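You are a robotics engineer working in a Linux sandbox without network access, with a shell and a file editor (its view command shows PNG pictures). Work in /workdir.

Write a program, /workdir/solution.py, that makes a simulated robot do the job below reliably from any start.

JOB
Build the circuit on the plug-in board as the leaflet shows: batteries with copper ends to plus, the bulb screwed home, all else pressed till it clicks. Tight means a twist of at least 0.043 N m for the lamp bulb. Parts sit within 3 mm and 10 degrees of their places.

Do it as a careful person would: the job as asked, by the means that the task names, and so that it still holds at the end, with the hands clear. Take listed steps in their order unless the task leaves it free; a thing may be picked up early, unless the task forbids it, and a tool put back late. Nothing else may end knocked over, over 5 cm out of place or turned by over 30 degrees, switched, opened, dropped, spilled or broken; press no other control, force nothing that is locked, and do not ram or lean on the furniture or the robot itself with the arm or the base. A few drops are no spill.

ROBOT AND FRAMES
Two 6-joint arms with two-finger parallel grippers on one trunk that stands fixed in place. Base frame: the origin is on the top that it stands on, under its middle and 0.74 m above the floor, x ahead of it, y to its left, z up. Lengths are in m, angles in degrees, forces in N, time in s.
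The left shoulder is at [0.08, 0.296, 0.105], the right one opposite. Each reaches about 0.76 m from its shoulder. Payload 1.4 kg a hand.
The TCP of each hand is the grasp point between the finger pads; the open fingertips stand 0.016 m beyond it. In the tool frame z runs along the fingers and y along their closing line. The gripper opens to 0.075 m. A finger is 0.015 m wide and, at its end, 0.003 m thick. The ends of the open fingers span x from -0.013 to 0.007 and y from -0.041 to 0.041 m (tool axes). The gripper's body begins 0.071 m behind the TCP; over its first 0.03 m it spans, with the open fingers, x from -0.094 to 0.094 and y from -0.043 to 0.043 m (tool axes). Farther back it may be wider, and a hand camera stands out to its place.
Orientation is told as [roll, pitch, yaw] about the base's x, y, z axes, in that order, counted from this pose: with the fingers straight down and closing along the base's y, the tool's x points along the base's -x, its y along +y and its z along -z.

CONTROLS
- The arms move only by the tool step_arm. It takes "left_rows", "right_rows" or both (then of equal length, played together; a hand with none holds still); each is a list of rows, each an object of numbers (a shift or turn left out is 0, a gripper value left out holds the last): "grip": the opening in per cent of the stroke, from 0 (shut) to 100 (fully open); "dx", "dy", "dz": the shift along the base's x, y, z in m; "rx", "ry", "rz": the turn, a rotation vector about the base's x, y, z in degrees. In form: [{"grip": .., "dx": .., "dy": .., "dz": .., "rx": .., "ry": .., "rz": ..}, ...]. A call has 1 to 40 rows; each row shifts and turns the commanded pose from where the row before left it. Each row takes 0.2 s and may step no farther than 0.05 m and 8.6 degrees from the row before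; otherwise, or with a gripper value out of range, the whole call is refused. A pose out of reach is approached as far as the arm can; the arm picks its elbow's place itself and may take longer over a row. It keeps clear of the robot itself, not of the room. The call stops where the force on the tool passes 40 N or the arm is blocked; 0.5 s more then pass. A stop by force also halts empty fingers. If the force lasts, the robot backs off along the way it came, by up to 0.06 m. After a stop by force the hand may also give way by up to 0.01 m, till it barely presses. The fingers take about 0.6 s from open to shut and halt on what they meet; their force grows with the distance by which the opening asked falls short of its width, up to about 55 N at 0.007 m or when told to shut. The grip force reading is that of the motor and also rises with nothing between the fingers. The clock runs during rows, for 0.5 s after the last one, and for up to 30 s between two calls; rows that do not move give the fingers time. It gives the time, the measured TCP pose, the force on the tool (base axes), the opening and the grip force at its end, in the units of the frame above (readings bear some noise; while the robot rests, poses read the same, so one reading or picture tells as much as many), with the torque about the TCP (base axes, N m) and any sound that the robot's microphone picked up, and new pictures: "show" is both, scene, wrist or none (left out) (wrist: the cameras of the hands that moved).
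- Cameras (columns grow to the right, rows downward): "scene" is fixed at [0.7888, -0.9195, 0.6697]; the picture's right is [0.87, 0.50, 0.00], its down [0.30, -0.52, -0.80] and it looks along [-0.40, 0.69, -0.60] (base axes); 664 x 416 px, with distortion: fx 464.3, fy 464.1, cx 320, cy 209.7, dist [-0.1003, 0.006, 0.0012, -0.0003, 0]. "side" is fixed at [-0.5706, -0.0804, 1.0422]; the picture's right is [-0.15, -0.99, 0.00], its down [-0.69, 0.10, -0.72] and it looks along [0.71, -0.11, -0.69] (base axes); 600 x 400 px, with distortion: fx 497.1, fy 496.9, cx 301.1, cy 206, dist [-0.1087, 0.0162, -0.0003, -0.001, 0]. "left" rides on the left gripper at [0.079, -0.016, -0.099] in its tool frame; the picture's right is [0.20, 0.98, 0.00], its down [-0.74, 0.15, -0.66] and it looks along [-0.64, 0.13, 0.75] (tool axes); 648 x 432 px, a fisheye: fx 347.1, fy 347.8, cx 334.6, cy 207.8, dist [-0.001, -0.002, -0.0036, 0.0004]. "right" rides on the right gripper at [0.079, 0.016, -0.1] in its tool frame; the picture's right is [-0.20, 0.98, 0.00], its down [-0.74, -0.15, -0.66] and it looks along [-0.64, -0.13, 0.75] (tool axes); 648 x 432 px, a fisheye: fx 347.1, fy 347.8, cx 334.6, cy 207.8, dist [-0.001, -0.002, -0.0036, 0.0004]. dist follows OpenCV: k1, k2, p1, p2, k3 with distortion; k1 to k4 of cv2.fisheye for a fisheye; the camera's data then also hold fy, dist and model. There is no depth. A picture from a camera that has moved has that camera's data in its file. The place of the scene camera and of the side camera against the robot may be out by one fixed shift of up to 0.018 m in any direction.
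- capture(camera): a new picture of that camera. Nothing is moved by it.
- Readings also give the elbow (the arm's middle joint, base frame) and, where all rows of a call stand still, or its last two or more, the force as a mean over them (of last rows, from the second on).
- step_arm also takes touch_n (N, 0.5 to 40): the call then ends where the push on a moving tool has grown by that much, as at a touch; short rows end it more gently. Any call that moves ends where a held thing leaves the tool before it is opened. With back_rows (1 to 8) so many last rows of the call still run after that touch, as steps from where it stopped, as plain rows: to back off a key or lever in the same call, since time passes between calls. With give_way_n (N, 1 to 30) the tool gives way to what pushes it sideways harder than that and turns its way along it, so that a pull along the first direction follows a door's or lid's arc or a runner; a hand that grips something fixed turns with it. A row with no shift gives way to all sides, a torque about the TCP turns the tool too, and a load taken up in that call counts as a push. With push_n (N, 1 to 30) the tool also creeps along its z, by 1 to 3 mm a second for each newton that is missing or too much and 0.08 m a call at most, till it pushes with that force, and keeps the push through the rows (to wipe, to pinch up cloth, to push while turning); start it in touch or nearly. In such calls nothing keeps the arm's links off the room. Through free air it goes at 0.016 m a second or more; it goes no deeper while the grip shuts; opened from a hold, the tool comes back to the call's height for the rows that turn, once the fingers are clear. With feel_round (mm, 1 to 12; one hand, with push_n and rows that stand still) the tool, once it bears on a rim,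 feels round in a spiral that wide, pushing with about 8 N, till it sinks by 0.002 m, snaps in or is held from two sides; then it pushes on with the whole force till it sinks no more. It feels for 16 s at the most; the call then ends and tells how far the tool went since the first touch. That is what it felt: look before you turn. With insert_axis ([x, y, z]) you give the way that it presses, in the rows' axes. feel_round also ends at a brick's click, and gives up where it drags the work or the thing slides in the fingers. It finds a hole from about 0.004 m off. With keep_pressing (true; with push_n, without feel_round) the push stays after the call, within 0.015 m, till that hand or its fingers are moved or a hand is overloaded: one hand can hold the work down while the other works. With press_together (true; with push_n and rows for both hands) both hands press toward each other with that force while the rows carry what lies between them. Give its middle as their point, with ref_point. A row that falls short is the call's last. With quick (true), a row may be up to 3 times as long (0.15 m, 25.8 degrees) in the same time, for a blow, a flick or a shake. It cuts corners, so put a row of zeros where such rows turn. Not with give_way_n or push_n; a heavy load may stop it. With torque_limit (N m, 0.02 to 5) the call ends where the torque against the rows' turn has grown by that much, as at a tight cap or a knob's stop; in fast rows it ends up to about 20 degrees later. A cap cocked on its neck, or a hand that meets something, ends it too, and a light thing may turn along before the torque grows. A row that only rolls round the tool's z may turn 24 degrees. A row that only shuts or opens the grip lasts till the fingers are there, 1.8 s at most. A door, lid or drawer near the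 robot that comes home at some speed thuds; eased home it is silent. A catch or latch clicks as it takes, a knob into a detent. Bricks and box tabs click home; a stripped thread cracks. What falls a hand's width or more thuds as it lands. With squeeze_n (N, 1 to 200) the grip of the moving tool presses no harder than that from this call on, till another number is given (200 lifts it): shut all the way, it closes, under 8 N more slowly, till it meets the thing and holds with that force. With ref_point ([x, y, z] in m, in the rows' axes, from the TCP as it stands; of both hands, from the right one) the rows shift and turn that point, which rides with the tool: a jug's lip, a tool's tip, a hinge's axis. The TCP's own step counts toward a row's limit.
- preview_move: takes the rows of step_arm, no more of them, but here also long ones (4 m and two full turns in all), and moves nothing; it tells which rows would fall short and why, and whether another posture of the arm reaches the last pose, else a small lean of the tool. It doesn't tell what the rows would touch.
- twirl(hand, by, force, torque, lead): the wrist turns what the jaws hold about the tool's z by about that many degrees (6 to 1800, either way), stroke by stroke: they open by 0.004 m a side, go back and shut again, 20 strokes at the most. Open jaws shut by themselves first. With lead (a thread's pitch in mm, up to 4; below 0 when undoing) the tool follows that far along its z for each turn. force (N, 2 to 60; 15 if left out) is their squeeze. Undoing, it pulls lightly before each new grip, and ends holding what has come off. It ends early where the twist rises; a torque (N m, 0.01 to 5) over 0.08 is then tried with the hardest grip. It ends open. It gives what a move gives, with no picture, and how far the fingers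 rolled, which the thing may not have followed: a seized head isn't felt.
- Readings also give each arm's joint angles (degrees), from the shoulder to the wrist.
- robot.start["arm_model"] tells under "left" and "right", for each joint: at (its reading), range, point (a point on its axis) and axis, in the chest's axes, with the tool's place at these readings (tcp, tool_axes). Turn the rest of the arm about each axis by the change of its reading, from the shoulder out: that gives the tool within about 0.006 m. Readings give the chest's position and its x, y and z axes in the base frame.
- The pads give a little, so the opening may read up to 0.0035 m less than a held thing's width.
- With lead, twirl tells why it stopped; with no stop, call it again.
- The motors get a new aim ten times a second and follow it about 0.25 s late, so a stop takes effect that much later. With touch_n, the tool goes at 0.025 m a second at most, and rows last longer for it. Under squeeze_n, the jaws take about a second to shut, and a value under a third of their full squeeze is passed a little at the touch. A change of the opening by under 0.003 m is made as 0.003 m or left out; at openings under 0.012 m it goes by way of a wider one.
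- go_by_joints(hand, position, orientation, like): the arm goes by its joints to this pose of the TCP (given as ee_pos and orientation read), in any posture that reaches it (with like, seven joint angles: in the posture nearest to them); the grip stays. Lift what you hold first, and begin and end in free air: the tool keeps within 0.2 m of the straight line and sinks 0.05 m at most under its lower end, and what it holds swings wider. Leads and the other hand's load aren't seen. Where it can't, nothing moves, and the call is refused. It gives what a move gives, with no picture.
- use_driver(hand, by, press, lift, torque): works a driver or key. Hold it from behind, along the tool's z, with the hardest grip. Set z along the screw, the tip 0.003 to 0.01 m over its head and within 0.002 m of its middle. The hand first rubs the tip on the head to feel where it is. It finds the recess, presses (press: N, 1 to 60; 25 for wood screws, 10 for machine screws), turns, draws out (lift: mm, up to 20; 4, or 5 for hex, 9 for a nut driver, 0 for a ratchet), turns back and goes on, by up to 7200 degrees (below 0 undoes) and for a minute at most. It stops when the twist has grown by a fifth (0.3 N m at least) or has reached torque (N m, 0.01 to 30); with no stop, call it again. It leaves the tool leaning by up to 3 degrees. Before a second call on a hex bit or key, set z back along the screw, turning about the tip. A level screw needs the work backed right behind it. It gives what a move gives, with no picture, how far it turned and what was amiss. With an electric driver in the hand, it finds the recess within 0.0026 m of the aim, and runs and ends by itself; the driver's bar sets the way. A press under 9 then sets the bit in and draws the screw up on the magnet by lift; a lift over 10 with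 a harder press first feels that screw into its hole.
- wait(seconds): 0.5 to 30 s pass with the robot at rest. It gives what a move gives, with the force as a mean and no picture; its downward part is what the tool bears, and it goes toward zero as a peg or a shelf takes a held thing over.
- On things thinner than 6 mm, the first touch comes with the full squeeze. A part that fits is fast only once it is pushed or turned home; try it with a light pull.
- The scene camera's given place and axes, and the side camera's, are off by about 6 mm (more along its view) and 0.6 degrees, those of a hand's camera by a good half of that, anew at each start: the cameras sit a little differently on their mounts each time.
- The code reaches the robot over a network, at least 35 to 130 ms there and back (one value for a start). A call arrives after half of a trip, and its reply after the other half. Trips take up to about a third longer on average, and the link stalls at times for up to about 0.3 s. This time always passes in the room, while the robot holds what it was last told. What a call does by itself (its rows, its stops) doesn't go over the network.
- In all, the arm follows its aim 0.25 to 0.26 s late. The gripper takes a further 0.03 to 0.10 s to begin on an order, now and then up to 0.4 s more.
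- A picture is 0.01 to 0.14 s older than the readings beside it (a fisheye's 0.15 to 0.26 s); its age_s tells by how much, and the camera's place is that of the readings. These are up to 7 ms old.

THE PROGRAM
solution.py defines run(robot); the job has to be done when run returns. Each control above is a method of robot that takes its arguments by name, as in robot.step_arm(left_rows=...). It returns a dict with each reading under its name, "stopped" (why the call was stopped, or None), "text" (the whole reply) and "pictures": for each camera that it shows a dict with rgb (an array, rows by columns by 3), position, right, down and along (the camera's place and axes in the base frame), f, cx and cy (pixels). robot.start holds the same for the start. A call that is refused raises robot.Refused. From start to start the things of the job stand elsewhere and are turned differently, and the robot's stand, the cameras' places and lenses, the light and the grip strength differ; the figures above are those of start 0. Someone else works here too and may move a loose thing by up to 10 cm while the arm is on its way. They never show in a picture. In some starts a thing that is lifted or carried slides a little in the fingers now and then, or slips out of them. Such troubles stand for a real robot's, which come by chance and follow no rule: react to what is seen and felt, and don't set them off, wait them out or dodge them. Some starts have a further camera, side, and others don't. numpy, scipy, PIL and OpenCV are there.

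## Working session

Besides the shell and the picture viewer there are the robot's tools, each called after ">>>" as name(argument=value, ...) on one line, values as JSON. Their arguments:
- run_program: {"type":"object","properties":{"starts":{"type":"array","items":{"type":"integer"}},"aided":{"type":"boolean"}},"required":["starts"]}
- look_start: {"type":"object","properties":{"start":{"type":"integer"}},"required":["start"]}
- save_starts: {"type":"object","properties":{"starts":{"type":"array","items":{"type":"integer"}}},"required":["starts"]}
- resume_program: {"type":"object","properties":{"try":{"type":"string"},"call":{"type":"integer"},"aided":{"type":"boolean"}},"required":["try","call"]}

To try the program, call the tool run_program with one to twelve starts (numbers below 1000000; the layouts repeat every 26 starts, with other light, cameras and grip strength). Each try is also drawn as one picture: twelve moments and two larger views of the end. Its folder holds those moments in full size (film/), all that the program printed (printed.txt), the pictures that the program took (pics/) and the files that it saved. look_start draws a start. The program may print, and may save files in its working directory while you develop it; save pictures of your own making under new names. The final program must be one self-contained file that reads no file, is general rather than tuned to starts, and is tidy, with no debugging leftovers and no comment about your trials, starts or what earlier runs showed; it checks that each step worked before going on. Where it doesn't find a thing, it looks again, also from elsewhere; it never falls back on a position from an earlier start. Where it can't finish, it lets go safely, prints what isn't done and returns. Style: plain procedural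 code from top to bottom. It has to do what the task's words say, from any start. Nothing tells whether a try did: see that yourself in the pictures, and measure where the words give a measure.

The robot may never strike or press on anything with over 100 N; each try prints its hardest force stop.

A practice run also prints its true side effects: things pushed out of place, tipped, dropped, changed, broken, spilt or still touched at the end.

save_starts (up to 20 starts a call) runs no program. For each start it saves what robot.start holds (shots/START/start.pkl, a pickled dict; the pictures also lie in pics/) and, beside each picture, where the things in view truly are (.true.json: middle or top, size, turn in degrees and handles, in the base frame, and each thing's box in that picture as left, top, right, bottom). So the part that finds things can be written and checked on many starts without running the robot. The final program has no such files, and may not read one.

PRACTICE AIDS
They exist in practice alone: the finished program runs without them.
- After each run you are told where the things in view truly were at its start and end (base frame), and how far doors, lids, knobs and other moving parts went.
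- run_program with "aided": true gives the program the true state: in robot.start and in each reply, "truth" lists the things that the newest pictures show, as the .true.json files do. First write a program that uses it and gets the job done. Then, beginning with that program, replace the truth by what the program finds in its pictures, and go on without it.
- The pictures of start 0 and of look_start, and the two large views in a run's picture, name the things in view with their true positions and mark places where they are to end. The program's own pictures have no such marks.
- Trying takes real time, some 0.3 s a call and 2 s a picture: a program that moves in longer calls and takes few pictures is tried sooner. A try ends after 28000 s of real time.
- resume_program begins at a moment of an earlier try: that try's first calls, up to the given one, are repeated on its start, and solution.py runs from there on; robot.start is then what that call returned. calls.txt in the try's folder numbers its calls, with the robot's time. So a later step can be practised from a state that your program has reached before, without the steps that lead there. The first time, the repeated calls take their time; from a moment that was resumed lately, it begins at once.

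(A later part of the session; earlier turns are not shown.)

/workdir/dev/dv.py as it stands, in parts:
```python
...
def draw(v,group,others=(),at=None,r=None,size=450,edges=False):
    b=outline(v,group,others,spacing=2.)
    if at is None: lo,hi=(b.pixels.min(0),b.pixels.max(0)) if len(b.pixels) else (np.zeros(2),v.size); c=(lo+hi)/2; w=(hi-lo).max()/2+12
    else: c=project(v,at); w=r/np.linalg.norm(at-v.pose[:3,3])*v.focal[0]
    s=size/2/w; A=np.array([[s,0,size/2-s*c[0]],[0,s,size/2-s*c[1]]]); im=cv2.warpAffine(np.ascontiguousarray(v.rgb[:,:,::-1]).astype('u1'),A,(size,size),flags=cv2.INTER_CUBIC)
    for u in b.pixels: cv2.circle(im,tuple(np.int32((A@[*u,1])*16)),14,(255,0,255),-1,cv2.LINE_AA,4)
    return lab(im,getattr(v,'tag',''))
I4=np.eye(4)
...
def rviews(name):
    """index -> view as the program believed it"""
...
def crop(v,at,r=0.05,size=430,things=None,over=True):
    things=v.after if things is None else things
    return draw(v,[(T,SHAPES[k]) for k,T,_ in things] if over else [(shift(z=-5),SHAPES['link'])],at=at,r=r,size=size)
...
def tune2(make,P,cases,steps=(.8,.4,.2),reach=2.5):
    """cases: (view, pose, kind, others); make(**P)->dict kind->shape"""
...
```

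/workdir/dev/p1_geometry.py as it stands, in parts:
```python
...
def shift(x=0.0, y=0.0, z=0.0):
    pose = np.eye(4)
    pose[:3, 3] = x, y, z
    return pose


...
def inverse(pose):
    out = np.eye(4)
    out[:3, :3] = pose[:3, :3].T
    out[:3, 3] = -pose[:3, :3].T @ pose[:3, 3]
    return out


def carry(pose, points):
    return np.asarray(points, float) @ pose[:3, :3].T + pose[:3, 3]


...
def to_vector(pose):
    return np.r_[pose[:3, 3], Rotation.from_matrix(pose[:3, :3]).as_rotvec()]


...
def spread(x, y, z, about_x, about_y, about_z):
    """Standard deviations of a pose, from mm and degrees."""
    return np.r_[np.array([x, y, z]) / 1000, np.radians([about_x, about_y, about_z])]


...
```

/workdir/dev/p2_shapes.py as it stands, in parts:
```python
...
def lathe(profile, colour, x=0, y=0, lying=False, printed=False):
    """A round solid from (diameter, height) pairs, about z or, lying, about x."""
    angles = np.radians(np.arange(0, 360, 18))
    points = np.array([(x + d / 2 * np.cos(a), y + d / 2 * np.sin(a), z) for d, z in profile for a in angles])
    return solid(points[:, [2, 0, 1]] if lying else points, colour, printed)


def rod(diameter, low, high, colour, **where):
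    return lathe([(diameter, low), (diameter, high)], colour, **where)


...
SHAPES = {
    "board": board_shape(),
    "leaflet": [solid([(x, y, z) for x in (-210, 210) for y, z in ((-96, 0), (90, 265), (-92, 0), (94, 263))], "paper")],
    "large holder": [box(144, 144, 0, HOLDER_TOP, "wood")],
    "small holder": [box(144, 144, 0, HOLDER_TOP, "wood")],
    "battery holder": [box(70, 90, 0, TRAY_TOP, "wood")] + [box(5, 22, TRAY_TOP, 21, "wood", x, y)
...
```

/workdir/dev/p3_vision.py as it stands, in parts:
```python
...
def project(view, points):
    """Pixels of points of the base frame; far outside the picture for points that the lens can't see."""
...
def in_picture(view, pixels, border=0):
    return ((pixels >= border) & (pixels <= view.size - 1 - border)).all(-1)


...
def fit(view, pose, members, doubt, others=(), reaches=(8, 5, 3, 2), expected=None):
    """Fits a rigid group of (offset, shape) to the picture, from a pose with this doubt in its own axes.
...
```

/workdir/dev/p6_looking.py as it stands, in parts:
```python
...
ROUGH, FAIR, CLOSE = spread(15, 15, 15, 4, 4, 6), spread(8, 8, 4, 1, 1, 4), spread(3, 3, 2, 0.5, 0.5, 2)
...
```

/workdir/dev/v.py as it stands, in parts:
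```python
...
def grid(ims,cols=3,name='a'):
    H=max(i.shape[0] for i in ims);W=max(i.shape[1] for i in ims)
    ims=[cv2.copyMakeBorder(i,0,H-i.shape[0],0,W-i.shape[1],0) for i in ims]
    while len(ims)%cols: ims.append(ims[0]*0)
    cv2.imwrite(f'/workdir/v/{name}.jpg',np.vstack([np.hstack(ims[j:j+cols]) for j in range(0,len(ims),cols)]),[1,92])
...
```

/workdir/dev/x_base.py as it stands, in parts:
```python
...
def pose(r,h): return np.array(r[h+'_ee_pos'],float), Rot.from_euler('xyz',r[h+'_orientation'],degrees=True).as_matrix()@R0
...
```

```bash
cd /workdir/dev; cat p7_*.py p8_*.py p9_*.py
```

```text
# ---------------------------------------------------------------- choosing a grip

BLOCKS = ("switch", "lamp", "motor", "buzzer", "link")
PAD = 0.007  # the middle of the pads' touch lies so far beyond the TCP
BRUSH = 0.004  # open fingertips may be aimed so far into the top that a part lies on
LEAD_IN = np.array([0.5, 0, 0, 0, 0.7, 0.7])  # joints that hardly turn come from one side, which takes up their play


def grips(kind):
    """Ways to hold a part.

    Each has the tool's pose in the part's frame, a skew that the closing fingers take out, the width held, the opening
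    to come with and a cost.
    """
    tilts, skews = range(-140, 141, 5), [0]
    if kind in BLOCKS:
        spots = [(shift(z=0.0125) @ turn("z", yaw), 0.022, 0.038, 0) for yaw in (0, 180)]
        spots += [(shift(z=0.0125) @ turn("z", yaw), 0.05, 0.064, 25) for yaw in (90, 270)]
    elif kind == "battery":
        tilts, skews = range(-60, 61, 5), (0, -7, 7, -14, 14)
        spots = [(shift(x) @ turn("x", roll) @ turn("z", yaw) @ shift(z=0.004), 0.0135, 0.024, 1500 * abs(x))
                 for x in (0, -0.005, 0.005) for roll in range(-60, 61, 5) for yaw in (0, 180)]
    else:
        height, width = (0.027, 0.02) if kind == "bulb" else (0.0185, 0.0145)
        spots = [(shift(z=height) @ turn("z", yaw), width, width + 0.016, 0) for yaw in range(0, 360, 15)]
    tools = [turn("y", tilt) @ FINGERS_DOWN @ shift(z=-PAD) for tilt in tilts]
    return [SimpleNamespace(tool=spot @ tool, skew=skew, width=width, opening=opening, cost=cost + extra)
            for skew, extra in ((turn("z", angle), abs(angle)) for angle in skews)
            for spot, width, opening, cost in spots for tool in tools]


def likenesses(kind, pose):
    """All the poses in which a part is the same as in this one."""
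    if kind in BLOCKS:
        return [pose, pose @ turn("z", 180)]
    return [pose @ turn("x" if kind == "battery" else "z", angle) for angle in range(0, 360, 10)]


def slant(tool):
    return np.degrees(np.arccos(np.clip(-tool[2, 2], -1, 1)))


def short_of(arm, tool, way, share):
    """The posture so many times the way back from a pose."""
    q = posture(arm, shift(*(way * share)) @ tool, -2.0)
    return None if q is None else q + LEAD_IN * share


def approach(walls, arm, tool, opening, lift):
    """The way by which the open fingers best come to a pose that the tool can be lifted from, and its cost."""
    q, best = posture(arm, tool), None
    if q is None or posture(arm, shift(z=lift) @ tool) is None:
        return None
    room = clearance(walls, arm, q, opening, grace=BRUSH)
    for back in (-tool[:3, 2], tool[:3, :3] @ (tool[2, :3] * (1, 0, 1))) if room > 0.0005 else ():
        way = back * 0.03 / max(back[2], 0.5 * np.linalg.norm(back))
        postures = np.array([q] + [p for share in (0.3, 0.7, 1.4) if (p := short_of(arm, tool, way, share)) is not None])
        if len(postures) == 4:
            least = min(room, *(clearance(walls, arm, p, opening, grace=BRUSH) for p in postures[1:]))
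            margin = np.minimum(postures - JOINT_LOW, JOINT_HIGH - postures).min()
            cost = slant(tool) + 2 * max(0, 6 - margin) + 5000 * max(0, 0.006 - least) + abs(q[5]) / 30
            if least > 0.0005 and (best is None or cost < best.cost - 1):
                best = SimpleNamespace(way=way, cost=cost)
    return best


def plan_setting(walls, arm, tool, opening, goals, limit=100):
    """Of several poses for a part that is held with the tool at this pose in its frame, the least awkward."""
    best = None
    for goal in sorted(goals, key=lambda goal: slant(goal @ tool)):
        if slant(goal @ tool) > min(65, limit if best is None else best.cost):
            break
        setting = approach(walls, arm, goal @ tool, opening, 0.035)
        if setting and setting.cost < (limit if best is None else best.cost):
            best, setting.goal = setting, goal
    return best


def plan_grip(job, arm, part, goals=()):
    """The least awkward grip with which a part can be taken and set down at one of these poses; None if there's none."""
    put(part, max(likenesses(part.kind, place(part)), key=lambda pose: round(pose[2, 2], 3)), part.base)
    walls, start, best = obstacles(job, arm, [part]), place(part), None
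    for least, grip in sorted(((slant(start @ grip.skew @ grip.tool) + grip.cost, grip) for grip in grips(part.kind)),
                              key=lambda pair: pair[0]):
        if least > (100 if best is None else best.cost):
            break
        tool = start @ grip.skew @ grip.tool
        if any(distance < 0.004 and angle < 9 for distance, angle in (apart(tool, other) for other in part.failed)):
            continue
        taking = approach(walls, arm, tool, grip.opening, 0.012)
        spare = 0 if taking is None else (200 if best is None else best.cost) - grip.cost - taking.cost
        if spare > 0 and goals:
            setting = plan_setting(walls, arm, grip.tool, grip.opening, goals, 2 * spare)
            spare = 0 if setting is None else spare - setting.cost / 2
        if spare > 0:
            grip.way, grip.cost = taking.way, (200 if best is None else best.cost) - spare
            best = grip
    return best


# ---------------------------------------------------------------- taking a part and setting it down

FIRM, SLIPPED = spread(0.7, 1, 0.7, 0.1, 0.15, 0.1), spread(5, 1.5, 5, 0.3, 12, 0.3)
LYING = spread(4, 4, 2, 3, 3, 6)
RIM = {"battery": 0.013, "bulb": 0.010, "propeller": 0.009, **dict.fromkeys(BLOCKS, 0.012)}  # first touch over the seat
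SQUEEZE = {"bulb": 12}
HOVER = np.array([0, 0, 0.018])


def keep_in_sight(job, view, thing):
    """Follows the board or a holder; a move that is more than a correction calls for a new plan."""
    before = thing.pose
    if not follow(job, view, thing):
        thing.sure = False
        raise Trouble(f"the {thing.kind} isn't where it was")
    distance, angle = apart(before, thing.pose)
    if distance > 0.012 or angle > 8:
        raise Trouble(f"the {thing.kind} has moved")


def watch(job, arm, part):
    """Corrects the pose of a part that the hand is about to take."""
    view = look(job, arm)
    if part.base is not None:
        keep_in_sight(job, view, root(part))
    seated = part.base is not None and part.base is not job.board and part.kind != "battery"
    found = refit_part(job, view, part, shift(*place(part)[:3, 3]), CLOSE if seated else LYING)
    if found.count > 25 and found.share < 0.3 or found.count > 60 and found.colour < 0.15:
        raise lose(job, part, "isn't where it was")
    if not seated and found.share > 0.45:
        put(part, found.pose, part.base)


def take(job, arm, part, grip):
    """Closes the fingers on a part."""
    def spot():
        return place(part) @ grip.skew @ grip.tool

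    open_to(job, arm, grip.opening)
    part.failed.append(spot())
    travel(job, arm, short_of(arm, spot(), grip.way, 1.4))
    part.failed.pop()
    watch(job, arm, part)
    move(job, arm, short_of(arm, spot(), grip.way, 0.7))
    watch(job, arm, part)
    move(job, arm, short_of(arm, spot(), grip.way, 0.35), short_of(arm, spot(), grip.way, 0))
    if apart(spot(), arm.pose)[0] > 0.002:
        slide(job, arm, spot())
    if apart(spot(), arm.pose)[0] < 0.006:
        play(job, arm, [{"grip": 0}, {}], squeeze_n=SQUEEZE.get(part.kind, 200))
    if abs(arm.gap - grip.width + 0.001) > 0.003:
        part.failed.append(spot())
        part.sure = root(part).sure = False
        let_go(job, arm, grip.opening, grip.way)
        raise Trouble(f"the {part.kind} couldn't be gripped")
    miss = to_vector(inverse(spot()) @ arm.pose) * (1, 0, 1, 0, 1, 0)
    part.pose, part.base, part.grip, arm.aim = inverse(grip.tool @ from_vector(miss)), arm, grip, arm.q


def let_go(job, arm, opening, way, base=None):
    """Opens the fingers and draws them back; what they held rests on the base from now on."""
    for part in held(job, arm):
        put(part, place(part), base)
    open_to(job, arm, opening)
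    arm.aim = arm.q
    postures = [q for share in (0.4, 0.8, 1.2) if (q := posture(arm, shift(*(way * share)) @ arm.pose, -2.0)) is not None]
    move(job, arm, *postures or [arm.q - (0, 4, 0, 0, 0, 0)])


def lift(job, arm):
    postures = [q for height in (0.012, 0.024, 0.036) if (q := posture(arm, shift(z=height) @ arm.pose, -2.0)) is not None]
    last = postures[-1] if postures else arm.q
    move(job, arm, *postures, last - (0, 3 - len(postures), 0, 0, 0, 0))


def see_in_hand(job, arm, view, part):
    """The pose of the held part; one that has slid in the fingers calls for a new plan."""
    pad = arm.pose @ shift(z=PAD)
    firm, slipped = (refit_part(job, view, part, pad, doubt) for doubt in (FIRM, SLIPPED))
    if firm.share < 0.5:
        known = part.pose
        for angle in range(-45, 46, 15):
            part.pose = shift(z=PAD) @ turn("y", angle) @ shift(z=-PAD) @ known
            slipped = max(slipped, refit_part(job, view, part, pad, SLIPPED, span=30), key=merit)
        part.pose = known
    distance, angle = apart(place(part), slipped.pose)
    if (distance > 0.004 or angle > 6) and slipped.share > max(firm.share + 0.1, 0.45):
        put(part, slipped.pose, arm)
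        raise Trouble(f"the {part.kind} has slid in the fingers")
    return firm.pose


def height_over(job, seat, pose):
    return (inverse(job.board.pose) @ pose)[2, 3] - seat[2, 3]


def sits_in(job, part, seat):
    """Whether the part has entered its seat, home or not."""
    offset = inverse(job.board.pose @ seat) @ place(part)
    axis = 0 if part.kind == "battery" else 2
    return np.hypot(*offset[:2, 3]) < 0.004 and offset[2, 3] < RIM[part.kind] - 0.003 and offset[axis, axis] > 0.98


def insert(job, arm, part, goal):
    """Brings the held part over a pose on the board and lowers it till it has entered."""
    rim, in_hand = RIM[part.kind], part.pose

    def entry():
        return job.board.pose @ shift(z=rim) @ goal @ inverse(in_hand)

    def sight():
        view = look(job, arm)
        keep_in_sight(job, view, job.board)
        return view, see_in_hand(job, arm, view, part)

    travel(job, arm, short_of(arm, entry(), HOVER, 1.4))
    in_hand = inverse(arm.pose) @ sight()[1]
    for along in (0, 0, 0.002, -0.002):
        move(job, arm, short_of(arm, entry(), HOVER, 0.55))
        in_hand = inverse(arm.pose) @ sight()[1] @ shift(-along)
        move(job, arm, short_of(arm, entry(), HOVER, 0.25))
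        job.sounds = ""
        move(job, arm, short_of(arm, entry(), HOVER, 0), posture(arm, shift(z=-0.009) @ entry(), -2.0), pace=0.004,
             touching=True)
        if height_over(job, goal, arm.pose @ in_hand) < rim - 0.003:
            part.pose = in_hand
            return
        view, seen = sight()
        line = seen[:3, 3] - view.pose[:3, 3]
        if line[2] < -0.4 * np.linalg.norm(line):
            seen = shift(*(line * np.clip((rim - height_over(job, goal, seen)) / line[2], -0.04, 0.04))) @ seen
        put(part, seen, arm)
        in_hand = part.pose
        move(job, arm, short_of(arm, entry(), HOVER, 1.2))
    raise Trouble(f"the {part.kind} doesn't enter its seat")


# ---------------------------------------------------------------- pressing and screwing home

STIFFNESS = np.array([80, 80, 80, 10, 10, 10])  # of the joints, in N m per rad


def straining(arm, q, force):
    """How far past a posture the joints have to be aimed to press straight down with this force."""
    heights = np.array([carry(tool_pose(arm.hand, q + step), (0, 0, PAD))[2] for step in np.radians(1) * np.eye(7, 6)])
    return np.degrees(force * (heights[6] - heights[:6]) / np.radians(np.radians(1)) / STIFFNESS)


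def press_home(job, arm, part, seat):
    """Presses the held part down ever harder till it clicks; tells whether it did."""
    home = posture(arm, shift(z=-height_over(job, seat, place(part))) @ arm.pose, -2.0)
    for force in (14, 22, 29, 35):
        if "snap" in job.sounds or home is None:
            break
        if not move(job, arm, home + straining(arm, home, force), pace=0.02, touching=True):
            break
    slide(job, arm, shift(z=0.001) @ true_tool(arm.hand, arm.q if home is None else home, arm.errors), pace=0.03)
    return "snap" in job.sounds


def stroke(job, arm, axis, tool, way, sink):
    """Postures that turn the tool round an upright axis as far as it can go, one way (1) or the other (-1)."""
    walls, postures = obstacles(job, arm, [thing for thing in job.things if thing.kind == "bulb"]), []
    for angle in range(0, 240, 7):
        q = posture(arm, axis @ turn("z", way * angle) @ shift(z=-sink * (1 + angle / 800)) @ inverse(axis) @ tool)
        if q is None or angle and (abs(q - postures[-1]).max() > 15 or clearance(walls, arm, q, 0.034) < 0.002):
            break
        postures.append(q)
    return postures


def screw_home(job, arm, bulb, seat):
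    """Screws the held bulb in, stroke by stroke, till the fingers slip on it; tells whether it got tight."""
    twists, heights, turned, stuck = [], [], 0, 0
    for _ in range(14):
        axis = job.board.pose @ seat
        upright = slant(arm.pose) < 6
        tool = axis @ shift(z=height_over(job, seat, arm.pose)) @ turn("z", heading(inverse(axis) @ arm.pose) - 180)
        postures = stroke(job, arm, axis, tool @ FINGERS_DOWN if upright else arm.pose, -1, 0.003)
        move(job, arm, *postures, touching=True)
        turned += 7 * len(postures)
        twists.append(job.reading[arm.hand + "_ft_torque"][2])
        put(bulb, axis @ shift(z=height_over(job, seat, place(bulb))), job.board)
        open_to(job, arm, 0.034)
        grip_height = height_over(job, seat, place(bulb)) + 0.029
        if not upright:
            let_go(job, arm, 0.034, bulb.grip.way)
            tool = axis @ shift(z=grip_height) @ turn("z", bearing_of(arm, axis[:3, 3]) - heading(axis))
            travel(job, arm, posture(arm, shift(z=0.03) @ tool @ turn("z", 90) @ FINGERS_DOWN, 0.0))
            tool = tool @ turn("z", 90)
        else:
            tool = axis @ shift(z=grip_height) @ turn("z", heading(inverse(axis) @ arm.pose) - 170)
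        move(job, arm, *stroke(job, arm, axis, tool @ FINGERS_DOWN, 1, 0))
        view = look(job, arm)
        keep_in_sight(job, view, job.board)
        put(bulb, job.board.pose @ seat @ shift(z=heights[-1] if heights else 0.005), job.board)
        found = refit_part(job, view, bulb, place(bulb), spread(0.3, 0.3, 3, 0.1, 0.1, 0.1))
        heights.append(float(np.clip(height_over(job, seat, found.pose), -0.001, 0.008)))
        put(bulb, job.board.pose @ seat @ shift(z=heights[-1]), job.board)
        resists = twists[-1] > min(twists) + 0.06 or len(heights) > 2 and heights[-1] > heights[-3] - 0.0009
        stuck = stuck + 1 if resists and heights[-1] < 0.0015 else 0
        if stuck >= 2 and turned > 1300:
            return True
        play(job, arm, [{"grip": 0}, {}], squeeze_n=SQUEEZE["bulb"])
        put(bulb, place(bulb), arm)
        arm.aim = arm.q
    return False


# ---------------------------------------------------------------- the job

# The leaflet's steps, each with the part's place on the board and its height over the board's top when home (mm).
STEPS = [("battery", -12, 69, 11.4), ("battery", -74, 69, 11.4), ("switch", 68, 69, 0), ("lamp", 48, 23, 0),
         ("link", -48, 23, 0), ("link", 48, -23, 0), ("motor", -48, -23, 0), ("buzzer", 48, -69, 0), ("link", -48, -69, 0),
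         ("bulb", 48, 23, 21), ("propeller", -48, -23, 47)]


def fetch(job, arm, kind, seat):
    """Takes the part of this kind that is easiest to get to its seat."""
    parts = [thing for thing in job.things if thing.kind == kind and not thing.home]
    parts = [part for part in parts if part.base is job.board] or parts
    for stand in [root(part) for part in parts]:
        if not stand.sure and stand.kind in SEATS:
            inspect(job, arm, stand)
    goals = likenesses(kind, job.board.pose @ seat)
    plans = [(grip, part) for part in parts if (grip := plan_grip(job, arm, part, goals))]
    if not plans:
        raise Trouble(f"no {kind} can be gripped")
    grip, part = min(plans, key=lambda plan: plan[0].cost)
    take(job, arm, part, grip)
    if not sits_in(job, part, seat):
        lift(job, arm)
    return part


def advance(job, arm, kind, seat):
    """Takes a part as far toward its seat as one grip allows; tells whether it is home."""
    part = held(job, arm)[0] if held(job, arm) else fetch(job, arm, kind, seat)
    if not job.board.sure:
        inspect(job, arm, job.board)
    walls, grip = obstacles(job, arm), part.grip
    if not sits_in(job, part, seat):
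        setting = plan_setting(walls, arm, inverse(part.pose), grip.opening, likenesses(kind, job.board.pose @ seat), 200)
        if setting is None:
            raise Trouble(f"the {kind} can't be brought to its seat")
        grip.way = setting.way
        insert(job, arm, part, inverse(job.board.pose) @ setting.goal)
    if kind == "bulb":
        part.home = screw_home(job, arm, part, seat)
    elif slant(arm.pose) < 18 or grip.cost < 0:
        part.home = press_home(job, arm, part, seat)
    else:
        slide(job, arm, arm.pose)
    let_go(job, arm, grip.opening, grip.way, job.board)
    if part.home:
        put(part, job.board.pose @ seat, job.board)
    return part.home


def install(job, arm, kind, seat):
    for _ in range(10):
        try:
            if advance(job, arm, kind, seat):
                return
        except Trouble as trouble:
            print(f"{trouble}; trying again")
    raise Trouble(f"the {kind} isn't home")


def run(robot):
    job = new_job(robot)
    arm = survey(job)
    job.board.sure = True
    for kind, x, y, z in STEPS:
        install(job, arm, kind, shift(x / 1000, y / 1000, (BOARD_TOP + z) / 1000))
    travel(job, arm, raised_posture(arm))
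```

```bash
cd /workdir/dev; cat build.sh tail.py wraps.py resume.py resume.txt e12.py nn.sh; cat dv.py
```

```text
#!/bin/bash
# build.sh final | dev | <experiment file>
cd /workdir/dev
case $1 in
 final) cat p[0-9]_*.py > ../solution.py;;
 dev) cat p[0-9]_*.py tail.py > ../solution.py;;
 *) cat p[0-9]_*.py $1 tail.py > ../solution.py;;
esac
python -m py_compile ../solution.py && wc -l ../solution.py


# ======== dev tail
import pickle as _pk, time as _tm, traceback as _tb
np.set_printoptions(precision=2, suppress=True, linewidth=170)
_U = np.array([1e3, 1e3, 1e3, 57.3, 57.3, 57.3])
LOG = []; JOB = []
def _snap():
    if not JOB: return None
    j = JOB[0]
    return dict(things=[(t.kind, place(t), None if t.base is None else getattr(t.base, 'kind', 'tool')) for t in j.things], errors={h: a.errors.copy() for h, a in j.arms.items()}, mount={h: a.mount for h, a in j.arms.items()}, cameras=dict(j.cameras))
def note(*a):
    s = ' '.join(str(np.round(x, 2)) if isinstance(x, (float, np.floating, np.ndarray)) else str(x) for x in a)
    open('notes.txt', 'a').write('%d t%.0f %s\n' % (len(LOG), JOB[0].reading['time_s'] if JOB else 0, s))
class _Proxy:
    def __init__(s, r): s.r = r; s.start = r.start; s.Refused = r.Refused
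    def __getattr__(s, n):
        def f(**kw):
            import sys
            st = []; fr = sys._getframe(1)
            while fr and len(st) < 7: st.append(fr.f_code.co_name); fr = fr.f_back
            sn = _snap(); r = getattr(s.r, n)(**kw); r2 = dict(r)
            if r.get('pictures'): r2['pictures'] = {c: dict(p, rgb=cv2.imencode('.png', p['rgb'])[1]) for c, p in r['pictures'].items()}
            LOG.append((n, '<'.join(st), kw, r2, sn))
            ex = {k: v for k, v in r.items() if not k.startswith(('left_', 'right_', 'chest', 'right joints', 'left joints')) and k not in ('text', 'pictures', 'truth', 'time_s') and not k.startswith('stopped in') and v}
            if ex: note('   !', '<'.join(st[:4]), ex)
            return r
        return f
def _wrap(name, show):
    g = globals()
    if name not in g: return
    f = g[name]
    def w(*a, **k):
        try: r = f(*a, **k)
        except Trouble as e: note(name, 'Trouble:', e); raise
        s = show(r, *a, **k)
        if s is not None: note(name, *s)
        return r
    g[name] = w
def checkpoint(job, name):
    d = dict(vars(job)); d.pop('robot'); d['reading'] = {k: v for k, v in d['reading'].items() if k != 'pictures'}
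    _pk.dump(d, open('cp_%s.pkl' % name, 'wb')); note('checkpoint', name)
def restore(robot, path):
    job = SimpleNamespace(robot=robot, **_pk.load(open(glob_one(path), 'rb'))); JOB[:] = [job]
    if 'left_ee_pos' in robot.start: take_reading(job, robot.start)
    job.sounds = ''
    for a in job.arms.values(): a.aim = a.q
    return job
def glob_one(p):
    import glob; return sorted(glob.glob('/workdir/runs/' + p))[-1]
_new_job = new_job
def new_job(robot): JOB[:] = [_new_job(robot)]; return JOB[0]
exec(open('/workdir/dev/wraps.py').read())
_run = run
def run(robot):
    t0 = _tm.time(); c0 = _tm.process_time()
    try: _run(_Proxy(robot))
    except Exception:
        print(_tb.format_exc()[-900:])
        if JOB: checkpoint(JOB[0], 'fail')
    finally:
        LOG.append(('end', '', {}, {}, _snap()))
        _pk.dump(LOG, open('log.pkl', 'wb')); _pk.dump({k: v for k, v in robot.start.items() if k != 'pictures'}, open('start.pkl', 'wb'))
        if JOB: _pk.dump({h: (a.sightings, a.errors, a.mount) for h, a in JOB[0].arms.items()}, open('cal.pkl', 'wb'))
        print('calls', len(LOG), 'pics', sum(l[0] == 'capture' for l in LOG), 'real %.0f cpu %.0f' % (_tm.time() - t0, _tm.process_time() - c0))
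def _f(r): return ('None',) if r is None else (r.pose[:3,3]*1e3, heading(r.pose), 'share', r.share, r.count, 'col', r.colour)
def _pre(name, show):
    g = globals(); f = g[name]
    def w(*a, **k):
        ctx = show(*a, **k)
        try: r = f(*a, **k)
        except Trouble as e: note(name, 'Trouble:', e); raise
        s = ctx(r)
        if s is not None: note(name, *s)
        return r
    g[name] = w
def _ob(job, seat, pose):
    d = difference(job.board.pose @ seat, pose); R = job.board.pose[:3, :3].T
    return np.r_[R @ d[:3], R @ d[3:]] * _U
_wrap('detect', lambda r, view, members, *a, **k: ([n for n in SHAPES if SHAPES[n] is members[0][1]][0], 'wrist' if view.fisheye else 'fixed', *_f(r)))
_wrap('learn', lambda r, job, arm, view, thing, found: (thing.kind, *_f(found), arm.errors[:6]))
_pre('follow', lambda job, view, thing: (lambda r, b=thing.pose: (thing.kind, 'None') if r is None else (thing.kind, to_vector(inverse(b) @ r.pose) * _U, r.share, r.count, r.colour, 'z', r.pose[2, 3] * 1e3)))
_pre('refit_part', lambda job, view, part, frame, doubt, span=0: (lambda r, b=place(part): None if span else (part.kind, 'F' if doubt is FIRM else 'S' if doubt is SLIPPED else '', np.r_[frame[:3,:3].T @ difference(b, r.pose)[:3], frame[:3,:3].T @ difference(b, r.pose)[3:]] * _U, r.share, r.count, r.colour)))
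_wrap('plan_grip', lambda r, job, arm, part, *a: (part.kind, None) if r is None else (part.kind, 'slant', slant(place(part) @ r.skew @ r.tool), 'skew', heading(r.skew), 'cost', r.cost, 'w', r.width * 1e3, 'way', r.way * 1e3))
_pre('take', lambda job, arm, part, grip: (lambda r: (part.kind, 'gap', arm.gap * 1e3, 'miss', to_vector(inverse(grip.tool) @ inverse(part.pose)) * _U)))
_pre('insert', lambda job, arm, part, goal: (lambda r: (part.kind, 'slant', slant(arm.pose), _ob(job, goal, place(part)), 'F', np.array(job.reading[arm.hand + '_force']))))
_pre('press_home', lambda job, arm, part, seat: (lambda r, b=arm.pose: (part.kind, r, _ob(job, seat, place(part))[:3], 'turn', difference(b, arm.pose)[3:] * 57.3, 'F', np.array(job.reading[arm.hand + '_force']))))
_pre('screw_home', lambda job, arm, part, seat: (lambda r: (r,)))
def _mv(job, arm, *p, **k):
    import sys
    who = sys._getframe(2).f_code.co_name
    def after(r):
        if who in ('press_home', 'screw_home') or who == 'insert' and k.get('touching'):
            return (who, 'z', arm.pose[2, 3] * 1e3, 'sl', slant(arm.pose), 'n', len(p), 'F', np.array(job.reading[arm.hand + '_force']), 'T', np.array(job.reading[arm.hand + '_ft_torque']))
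    return after
_pre('move', _mv)
def _inst(job, arm, kind, seat):
    job.step = getattr(job, 'step', -1) + 1; checkpoint(job, 'step%d' % job.step); job.step += 0
    return lambda r: (kind, 'DONE')
_pre('install', _inst)
_pre('advance', lambda *a: lambda r: (r,))


def run(robot):
    """dev: goes on from a checkpoint named in resume.txt; second word = last step"""
    path, *rest = open('/workdir/dev/resume.txt').read().split()
    if path == '-':
        job = new_job(robot); arm = survey(job); job.board.sure = True; first = 0
    else:
        job = restore(robot, path); arm = max(job.arms.values(), key=lambda a: len(a.sightings)); first = getattr(job, 'step', 0)
        job.lost = getattr(job, 'lost', []); job.board.sure = True
        for t in job.things:
            for k, v in dict(sure=False, home=False, failed=[]).items():
                if not hasattr(t, k): setattr(t, k, v)
    job.step = first - 1
    for kind, x, y, z in STEPS[first:int(rest[0]) + 1]:
        install(job, arm, kind, shift(x / 1000, y / 1000, (BOARD_TOP + z) / 1000))
    job.step += 1; checkpoint(job, 'end')
    travel(job, arm, raised_posture(arm))
011_start0/cp_survey.pkl 10


def run(robot):
    job = restore(robot, '020_start0/cp_step9.pkl'); arm = job.arms['right']
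    bulb = [t for t in job.things if t.kind == 'bulb'][0]; holder = bulb.base
    inspect(job, arm, holder)
    walls = obstacles(job, arm); n = 0
    for kind in ('bulb', 'propeller'):
        part = [t for t in job.things if t.kind == kind][0]; p = carry(place(part), (0, 0, 0.015)); k = 0
        for side in (0, -40, 40, -80, 80):
            tool = shift(*p) @ turn('z', bearing_of(arm, p) + side) @ turn('y', -38) @ FINGERS_DOWN @ shift(z=-0.04)
            q = posture(arm, tool)
            if q is not None and clearance(walls, arm, q, 0.075) > 0.008 and k < 2:
                open_to(job, arm, 0.075); travel(job, arm, q); follow(job, look(job, arm), holder); k += 1
    travel(job, arm, vantages(job, arm, holder.pose[:3, 3])[0])
#!/bin/bash
# nn.sh run [from pattern]
cd /workdir/runs/$1* ; sed -n "/${2:-.}/,\$p" notes.txt | sed "s/the force on the tool changed by as much as was asked; the commanded pose now lies on the row's line, as far along as the tool got/TOUCH/g; s/  */ /g; s/\[ /[/g" | cut -c1-${3:-190}
# dev helpers on top of the parts
import glob,pickle,time
for f in sorted(glob.glob('/workdir/dev/p[0-9]_*.py')): exec(compile(open(f).read(),f,'exec'))
from v import grid,lab,up,log as runlog
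np.set_printoptions(precision=4,suppress=True,linewidth=170)
U=np.array([1e3,1e3,1e3,57.3,57.3,57.3])
def rpose(r,h):
    T=shift(*r[h+'_ee_pos']); T[:3,:3]=Rotation.from_euler('xyz',r[h+'_orientation'],degrees=True).as_matrix(); return T@FINGERS_DOWN
X0=np.array([2.1405,0.4502,-0.0379,0.1803,3.5667,-4.8143,0.0009,0.0006,-0.0023,0.0003,0.0041,0.0034])
def views(n,X=X0,h='right'):
    out=[]; last=None
    for nm,t,k,r in runlog(n):
        if nm!='capture' and h+'_ee_pos' in r: last=r
        if h in r.get('pictures',{}):
            p=r['pictures'][h]; T=rpose(last,h); M=inverse(T)@given_pose(p)@from_vector(X[6:]); q=joint_angles(h,T)
            Tt=tool_pose(h,q+X[:6]); g=last[h+'_finger_gap']; v=make_view(p,Tt@M,hand_shapes(Tt,g)); v.tool=Tt;v.tag=t;v.q=q;v.M=M;v.gap=g; out.append(v)
    return out
def draw(v,group,others=(),at=None,r=None,size=450,edges=False):
    b=outline(v,group,others,spacing=2.)
    if at is None: lo,hi=(b.pixels.min(0),b.pixels.max(0)) if len(b.pixels) else (np.zeros(2),v.size); c=(lo+hi)/2; w=(hi-lo).max()/2+12
    else: c=project(v,at); w=r/np.linalg.norm(at-v.pose[:3,3])*v.focal[0]
    s=size/2/w; A=np.array([[s,0,size/2-s*c[0]],[0,s,size/2-s*c[1]]]); im=cv2.warpAffine(np.ascontiguousarray(v.rgb[:,:,::-1]).astype('u1'),A,(size,size),flags=cv2.INTER_CUBIC)
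    for u in b.pixels: cv2.circle(im,tuple(np.int32((A@[*u,1])*16)),14,(255,0,255),-1,cv2.LINE_AA,4)
    return lab(im,getattr(v,'tag',''))
I4=np.eye(4)
def cost(v,T,shape,doubt,others=(),reaches=(3,2)):
    r=fit(v,T,[(I4,shape)],doubt,others,reaches); b=outline(v,[(r.pose,shape)],others,spacing=1.5)
    if len(b.points)<5: return 0,0,r.pose
    o,s=find_edges(v,b,2.5); w=np.clip((s-.15)/.3,0,1); return (w*np.minimum(o*o,2.)+(1-w)*2).sum(),len(o),r.pose
def tune(make,P,vs,T,doubt,others=(),steps=(1,.5,.25),first=(10,6,3,2)):
    P=dict(P); Ts=[fit(v,T,[(I4,make(**P))],doubt,others,first).pose for v in vs]
    def tot(P):
        sh=make(**P); o=[cost(v,t,sh,doubt,others) for v,t in zip(vs,Ts)]; return sum(a[0] for a in o)/sum(a[1] for a in o),[a[2] for a in o]
    best,Ts=tot(P)
    for st in steps:
        for k in P:
            for sg in (1,-1):
                moved=False
                while True:
                    Q=dict(P);Q[k]+=sg*st; c,t=tot(Q)
                    if c<best-1e-4: best,P,moved=c,Q,True; tn=t
                    else: break
                if moved: Ts=tn; break
    print('%.3f'%best,P); print(np.round([to_vector(inverse(T)@t)*U for t in Ts],1)); return P,Ts
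def rlog(name):
    L=pickle.load(open(glob.glob(f'/workdir/runs/{name}*/log.pkl')[0] if '/' not in name else name,'rb')); return L
def rviews(name):
    """index -> view as the program believed it"""
    L=rlog(name); out={}; last=pickle.load(open(glob.glob(f'/workdir/runs/{name}*/start.pkl')[0],'rb'))
    for i,(n,st,kw,r,sn) in enumerate(L):
        if 'right_ee_pos' in r: last=r
        if sn is None: continue
        for c,p in (r.get('pictures') or {}).items():
            p=dict(p,rgb=cv2.imdecode(p['rgb'],1))
            if c in SIDE:
                q=joint_angles(c,read_tool(last,c)); T=true_tool(c,q,sn['errors'][c]); g=last[c+'_finger_gap']
                v=make_view(p,T@sn['mount'][c]@from_vector(sn['errors'][c][8:14]),hand_shapes(T,g)); v.tool=T; v.q=q; v.gap=g
            else: v=make_view(p,sn['cameras'][c])
            v.tag='%d %s'%(i+1,st.replace('look<','').replace('w<','')[:40]); v.before=sn['things']; v.after=L[i+1][4]['things']; v.cam=c; out[i+1]=v
    return out
def show(v,things=None,scale=1.):
    im=up(np.ascontiguousarray(v.rgb[:,:,::-1]).astype('u1'),scale); things=v.after if things is None else things
    if things:
        b=outline(v,[(T,SHAPES[k]) for k,T,_ in things],spacing=3/scale)
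        for u in b.pixels: cv2.circle(im,tuple(np.int32(((u+.5)*scale-.5)*16)),10,(255,0,255),-1,cv2.LINE_AA,4)
    return lab(im,v.tag)
def crop(v,at,r=0.05,size=430,things=None,over=True):
    things=v.after if things is None else things
    return draw(v,[(T,SHAPES[k]) for k,T,_ in things] if over else [(shift(z=-5),SHAPES['link'])],at=at,r=r,size=size)
def where(v,kind,base='tool'): return [T for k,T,b in v.after if k==kind and b==base][0]
def tune2(make,P,cases,steps=(.8,.4,.2),reach=2.5):
    """cases: (view, pose, kind, others); make(**P)->dict kind->shape"""
    P=dict(P)
    def tot(P):
        S=make(**P); a=n=0
        for v,T,k,oth in cases:
            b=outline(v,[(T,S[k])],oth,spacing=1.5)
            if len(b.points)<5: continue
            o,s=find_edges(v,b,reach); w=np.clip((s-.15)/.3,0,1); a+=(w*np.minimum(o*o,2.)+(1-w)*2).sum(); n+=len(o)
        return a/n
    best=tot(P); print('start %.3f'%best)
    for st in steps:
      for rep in range(2):
        for k in P:
            for sg in (1,-1):
                moved=False
                while True:
                    Q=dict(P);Q[k]=round(Q[k]+sg*st,2)
                    try: c=tot(Q)
                    except Exception: break
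                    if c<best-3e-4: best,P,moved=c,Q,True
                    else: break
                if moved: break
    print('%.3f'%best,P); return P
def residuals(v,T,shape,oth):
    b=outline(v,[(T,shape)],oth,spacing=1.5); o,s=find_edges(v,b,4); mm=o*np.linalg.norm(b.points-v.pose[:3,3],axis=1)/v.focal[0]*1e3
    p=carry(inverse(T),b.points)*1e3; eye=carry(inverse(T),v.pose[:3,3]); p[:,0]*=np.sign(eye[0]); p[:,1]*=np.sign(eye[1])
    n3=sight_lines(v,b.pixels+b.normals)-sight_lines(v,b.pixels); n3=n3@T[:3,:3]*(np.sign(eye[0]),np.sign(eye[1]),1); n3/=np.linalg.norm(n3,axis=1)[:,None]
    out={}
    for c,pp,n,m,ss in zip(b.colours,p,n3,mm,s):
        body=abs(pp[0])>23 or (abs(pp[1])>9.5 and pp[2]<20.01 and NAMES[c]==shape[0].colour)
        d=('near' if n[0]>0 else 'far') if abs(n[1])<.6 else ('camside' if n[1]>0 else 'offside')
        key=('B' if body else NAMES[c][:3])+'-'+d+(('-lo' if pp[2]<2 else '-hi' if pp[2]>18 else '-v') if body else '')
        out.setdefault(key,[]).append((m,ss))
    return ' '.join('%s %.1f(%d,%.1f)'%(k,np.median([a for a,b in x]),len(x),np.median([b for a,b in x])) for k,x in sorted(out.items()) if len(x)>7)
def cp(path): return SimpleNamespace(robot=None,**pickle.load(open(sorted(glob.glob('/workdir/runs/'+path))[-1],'rb')))
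```

>>> resume_program(try="020_start0", call=283)

```text
start 0: the program ran to its end; ended at 426 s after 15 calls; force stops 0; side effects: none; picture: runs/022_start0/film.png
truly, at the start (base frame, m): circuit board middle [0.374, -0.196, 0.02], turned -59.0 degrees; battery middle [0.623, -0.493, 0.023], turned -63.0 degrees; battery middle [0.663, -0.473, 0.023], turned -63.0 degrees; switch block middle [0.552, -0.417, 0.035], turned -45.0 degrees; link block middle [0.142, -0.126, 0.03], turned -47.0 degrees; lamp block middle [0.495, -0.36, 0.036], turned -45.0 degrees; motor block middle [0.127, -0.044, 0.048], turned -47.0 degrees; link block middle [0.552, -0.304, 0.03], turned -45.0 degrees; link block middle [0.609, -0.36, 0.03], turned -45.0 degrees; buzzer block middle [0.208, -0.064, 0.035], turned -47.0 degrees; lamp bulb middle [0.212, 0.105, 0.03], turned -38.0 degrees; toy propeller middle [0.249, 0.145, 0.023], turned -38.0 degrees; bulb holder middle [0.234, 0.133, 0.011], turned -38.0 degrees; leaflet middle [0.618, -0.042, 0.133], turned -37.0 degrees; small block holder middle [0.151, -0.07, 0.013], turned -47.0 degrees
truly, at the end (base frame, m): circuit board middle [0.374, -0.197, 0.02], turned -59.0 degrees; battery middle [0.426, -0.15, 0.034], turned -59.0 degrees; battery middle [0.394, -0.097, 0.033], turned -59.0 degrees; switch block middle [0.468, -0.219, 0.031], turned -59.0 degrees; link block middle [0.369, -0.144, 0.026], turned 121.0 degrees; lamp block middle [0.419, -0.226, 0.032], turned -59.0 degrees; motor block middle [0.329, -0.167, 0.044], turned -59.0 degrees; link block middle [0.379, -0.25, 0.026], turned -58.0 degrees; link block middle [0.29, -0.191, 0.026], turned -58.0 degrees; buzzer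 block middle [0.34, -0.273, 0.031], turned 121.0 degrees; lamp bulb middle [0.212, 0.105, 0.03], turned -38.0 degrees; toy propeller middle [0.249, 0.145, 0.023], turned -38.0 degrees; bulb holder middle [0.234, 0.133, 0.011], turned -38.0 degrees; small block holder middle [0.151, -0.07, 0.013], turned -47.0 degrees; leaflet middle [0.618, -0.042, 0.133], turned -37.0 degrees
calls 16 pics 5 real 20 cpu 2
```

```bash
cd /workdir/dev; ./nn.sh 022; cat > t34.py <<'EOF'
from dv import *
V=rviews('022_start0'); ims=[]
for i,v in V.items():
    for k in ('bulb','propeller'):
        T=[T for kk,T,b in v.after if kk==k][0]
        p=carry(T,(0,0,.016))
        d=np.linalg.norm(p-v.pose[:3,3])
        if d<0.2 and in_picture(v,project(v,p),20):
            ims.append(crop(v,p,r=0.028 if k=='bulb' else .036,size=330,over=False)); print(i,k,d)
grid(ims,4)
EOF
cat v.py; python t34.py
```

```text
2 t410 follow bulb holder [0.57 0.9 0.92 0.46 -0.2 -0.32] 0.82 216 0.98 z -1.74
2 t410 learn bulb holder [244.29 130.79 -1.74] -39.33 share 0.82 216 col 0.98 [0. 0.83 1.19 0. 3. -5.09]
5 t414 follow bulb holder [1.07 -2.42 2.78 -0.24 -0.09 -0.33] 0.77 342 0.93 z 1.91
8 t417 detect bulb holder wrist [245.04 127.6 0.69] -39.31 share 0.56 337 col 0.86
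8 t417 follow bulb holder [2.37 2.72 -1.9 0.39 0.35 -0.28] 0.65 328 0.86 z -0.02
11 t420 follow bulb holder [-0.97 -4.34 1.43 0.62 -0.51 0.15] 0.73 384 0.94 z 1.44
14 t423 detect bulb holder wrist [245.38 127.84 0.81] -39.41 share 0.59 428 col 0.92
14 t423 follow bulb holder [0.18 2.14 -0.66 0.26 0.62 0.4 ] 0.59 429 0.92 z 0.79
import cv2,numpy as np,pickle,glob
def bgr(p): return np.ascontiguousarray(p['rgb'][:,:,::-1])
def grid(ims,cols=3,name='a'):
    H=max(i.shape[0] for i in ims);W=max(i.shape[1] for i in ims)
    ims=[cv2.copyMakeBorder(i,0,H-i.shape[0],0,W-i.shape[1],0) for i in ims]
    while len(ims)%cols: ims.append(ims[0]*0)
    cv2.imwrite(f'/workdir/v/{name}.jpg',np.vstack([np.hstack(ims[j:j+cols]) for j in range(0,len(ims),cols)]),[1,92])
def lab(im,t):
    im=im.copy(); cv2.putText(im,str(t),(4,16),0,.55,(0,0,0),3); cv2.putText(im,str(t),(4,16),0,.55,(255,255,255),1); return im
def up(im,f): return cv2.resize(im,None,fx=f,fy=f,interpolation=cv2.INTER_CUBIC)
def log(n): return pickle.load(open(glob.glob(f'/workdir/runs/{n:03d}_*/log.pkl')[0],'rb'))
def pics(L): return [(t,c,p) for n,t,k,r in L for c,p in r.get('pictures',{}).items()]
5 bulb 0.16108617873837192
8 bulb 0.1660932794470171
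11 bulb 0.11344668493908774
11 propeller 0.1608824448559883
14 bulb 0.12272419661923176
14 propeller 0.16028058596452235
```

View /workdir/v/a.jpg

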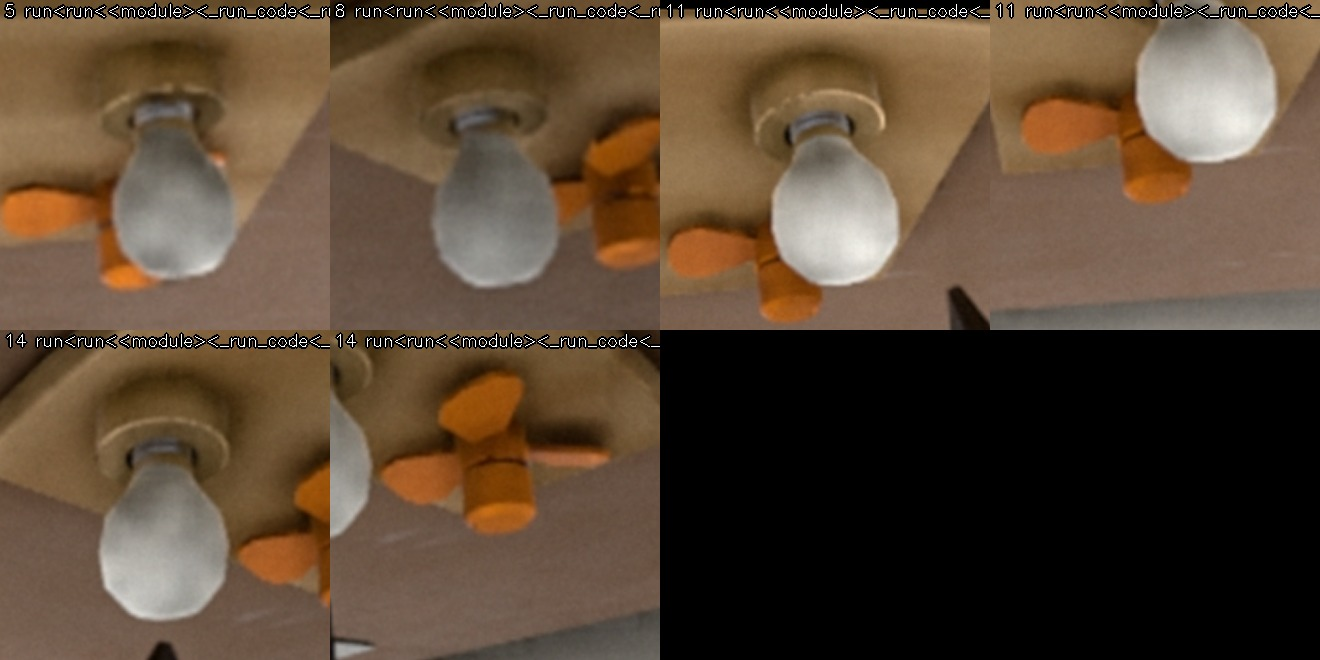

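```bash
cd /workdir/dev; cat > t34.py <<'EOF'
from dv import *
V=rviews('022_start0')
def mk(**P):
    glass=[(P['dn'],P['zn']),(P['d1'],P['z1']),(P['d2'],P['z2']),(P['d3'],P['z3']),(P['d4'],P['z4']),(P['d5'],P['z5']),(P['d6'],P['z6'])]
    return [lathe(glass,'glass'),rod(P['db'],0,P['zn'],'steel')]
P=dict(dn=9.5,zn=12,d1=16.5,z1=20,d2=19.6,z2=24.5,d3=19.8,z3=28,d4=16.5,z4=32,d5=11,z5=34.3,d6=4,z6=35,db=9.5)
cases=[]
for i,v in V.items():
    H=[T for kk,T,b in v.after if kk=='bulb holder'][0]
    oth=[(T,SHAPES[k]) for k,T,b in v.after if k not in('bulb holder','bulb','propeller')]
    mem=[(I4,SHAPES['bulb holder']),(shift(0,-.036,.012),mk(**P)),(shift(0,.018,.012),SHAPES['propeller'])]
    r=fit(v,H,mem,CLOSE,oth,(4,3,2,2)); H=r.pose
    T=H@shift(0,-.036,.012); o2=oth+[(H,SHAPES['bulb holder']),(H@shift(0,.018,.012),SHAPES['propeller'])]
    r2=fit(v,T,[(I4,mk(**P))],spread(2,2,.1,.1,.1,.1),o2,(5,3,2))
    print(i,r.share,r.count,r2.share,r2.count,to_vector(inverse(T)@r2.pose)*U)
    cases.append((v,r2.pose,'bulb',o2))
P=tune2(lambda **P:{'bulb':mk(**P)},P,cases)
ims=[draw(v,[(T,mk(**P))]+o[-2:],at=carry(T,(0,0,.016)),r=.028,size=330) for v,T,k,o in cases[1:]]
grid(ims,4)
EOF
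python t34.py
```

```text
2 0.8436018957345972 211 0.8108108108108109 37 [-0.2469 -0.3759  0.0003  0.0003 -0.0003  0.0001]
5 0.7558823529411764 340 0.4393939393939394 66 [-0.3422  0.2932  0.0083 -0.0004 -0.0007  0.0001]
8 0.6728395061728395 324 0.35384615384615387 65 [ 0.1567 -0.4585  0.0004 -0.0001 -0.0007  0.0001]
11 0.6910994764397905 382 0.35714285714285715 98 [-0.1076  0.4033  0.007   0.0004 -0.0023 -0.0001]
14 0.5872641509433962 424 0.2826086956521739 92 [-0.2283 -0.8128 -0.0001 -0.0001 -0.0013  0.    ]
start 1.389
0.991 {'dn': 9.1, 'zn': 12.2, 'd1': 18.1, 'z1': 20, 'd2': 20.8, 'z2': 25.5, 'd3': 19.8, 'z3': 29.4, 'd4': 17.3, 'z4': 32, 'd5': 12.6, 'z5': 35.1, 'd6': 4, 'z6': 36.8, 'db': 9.9}
```

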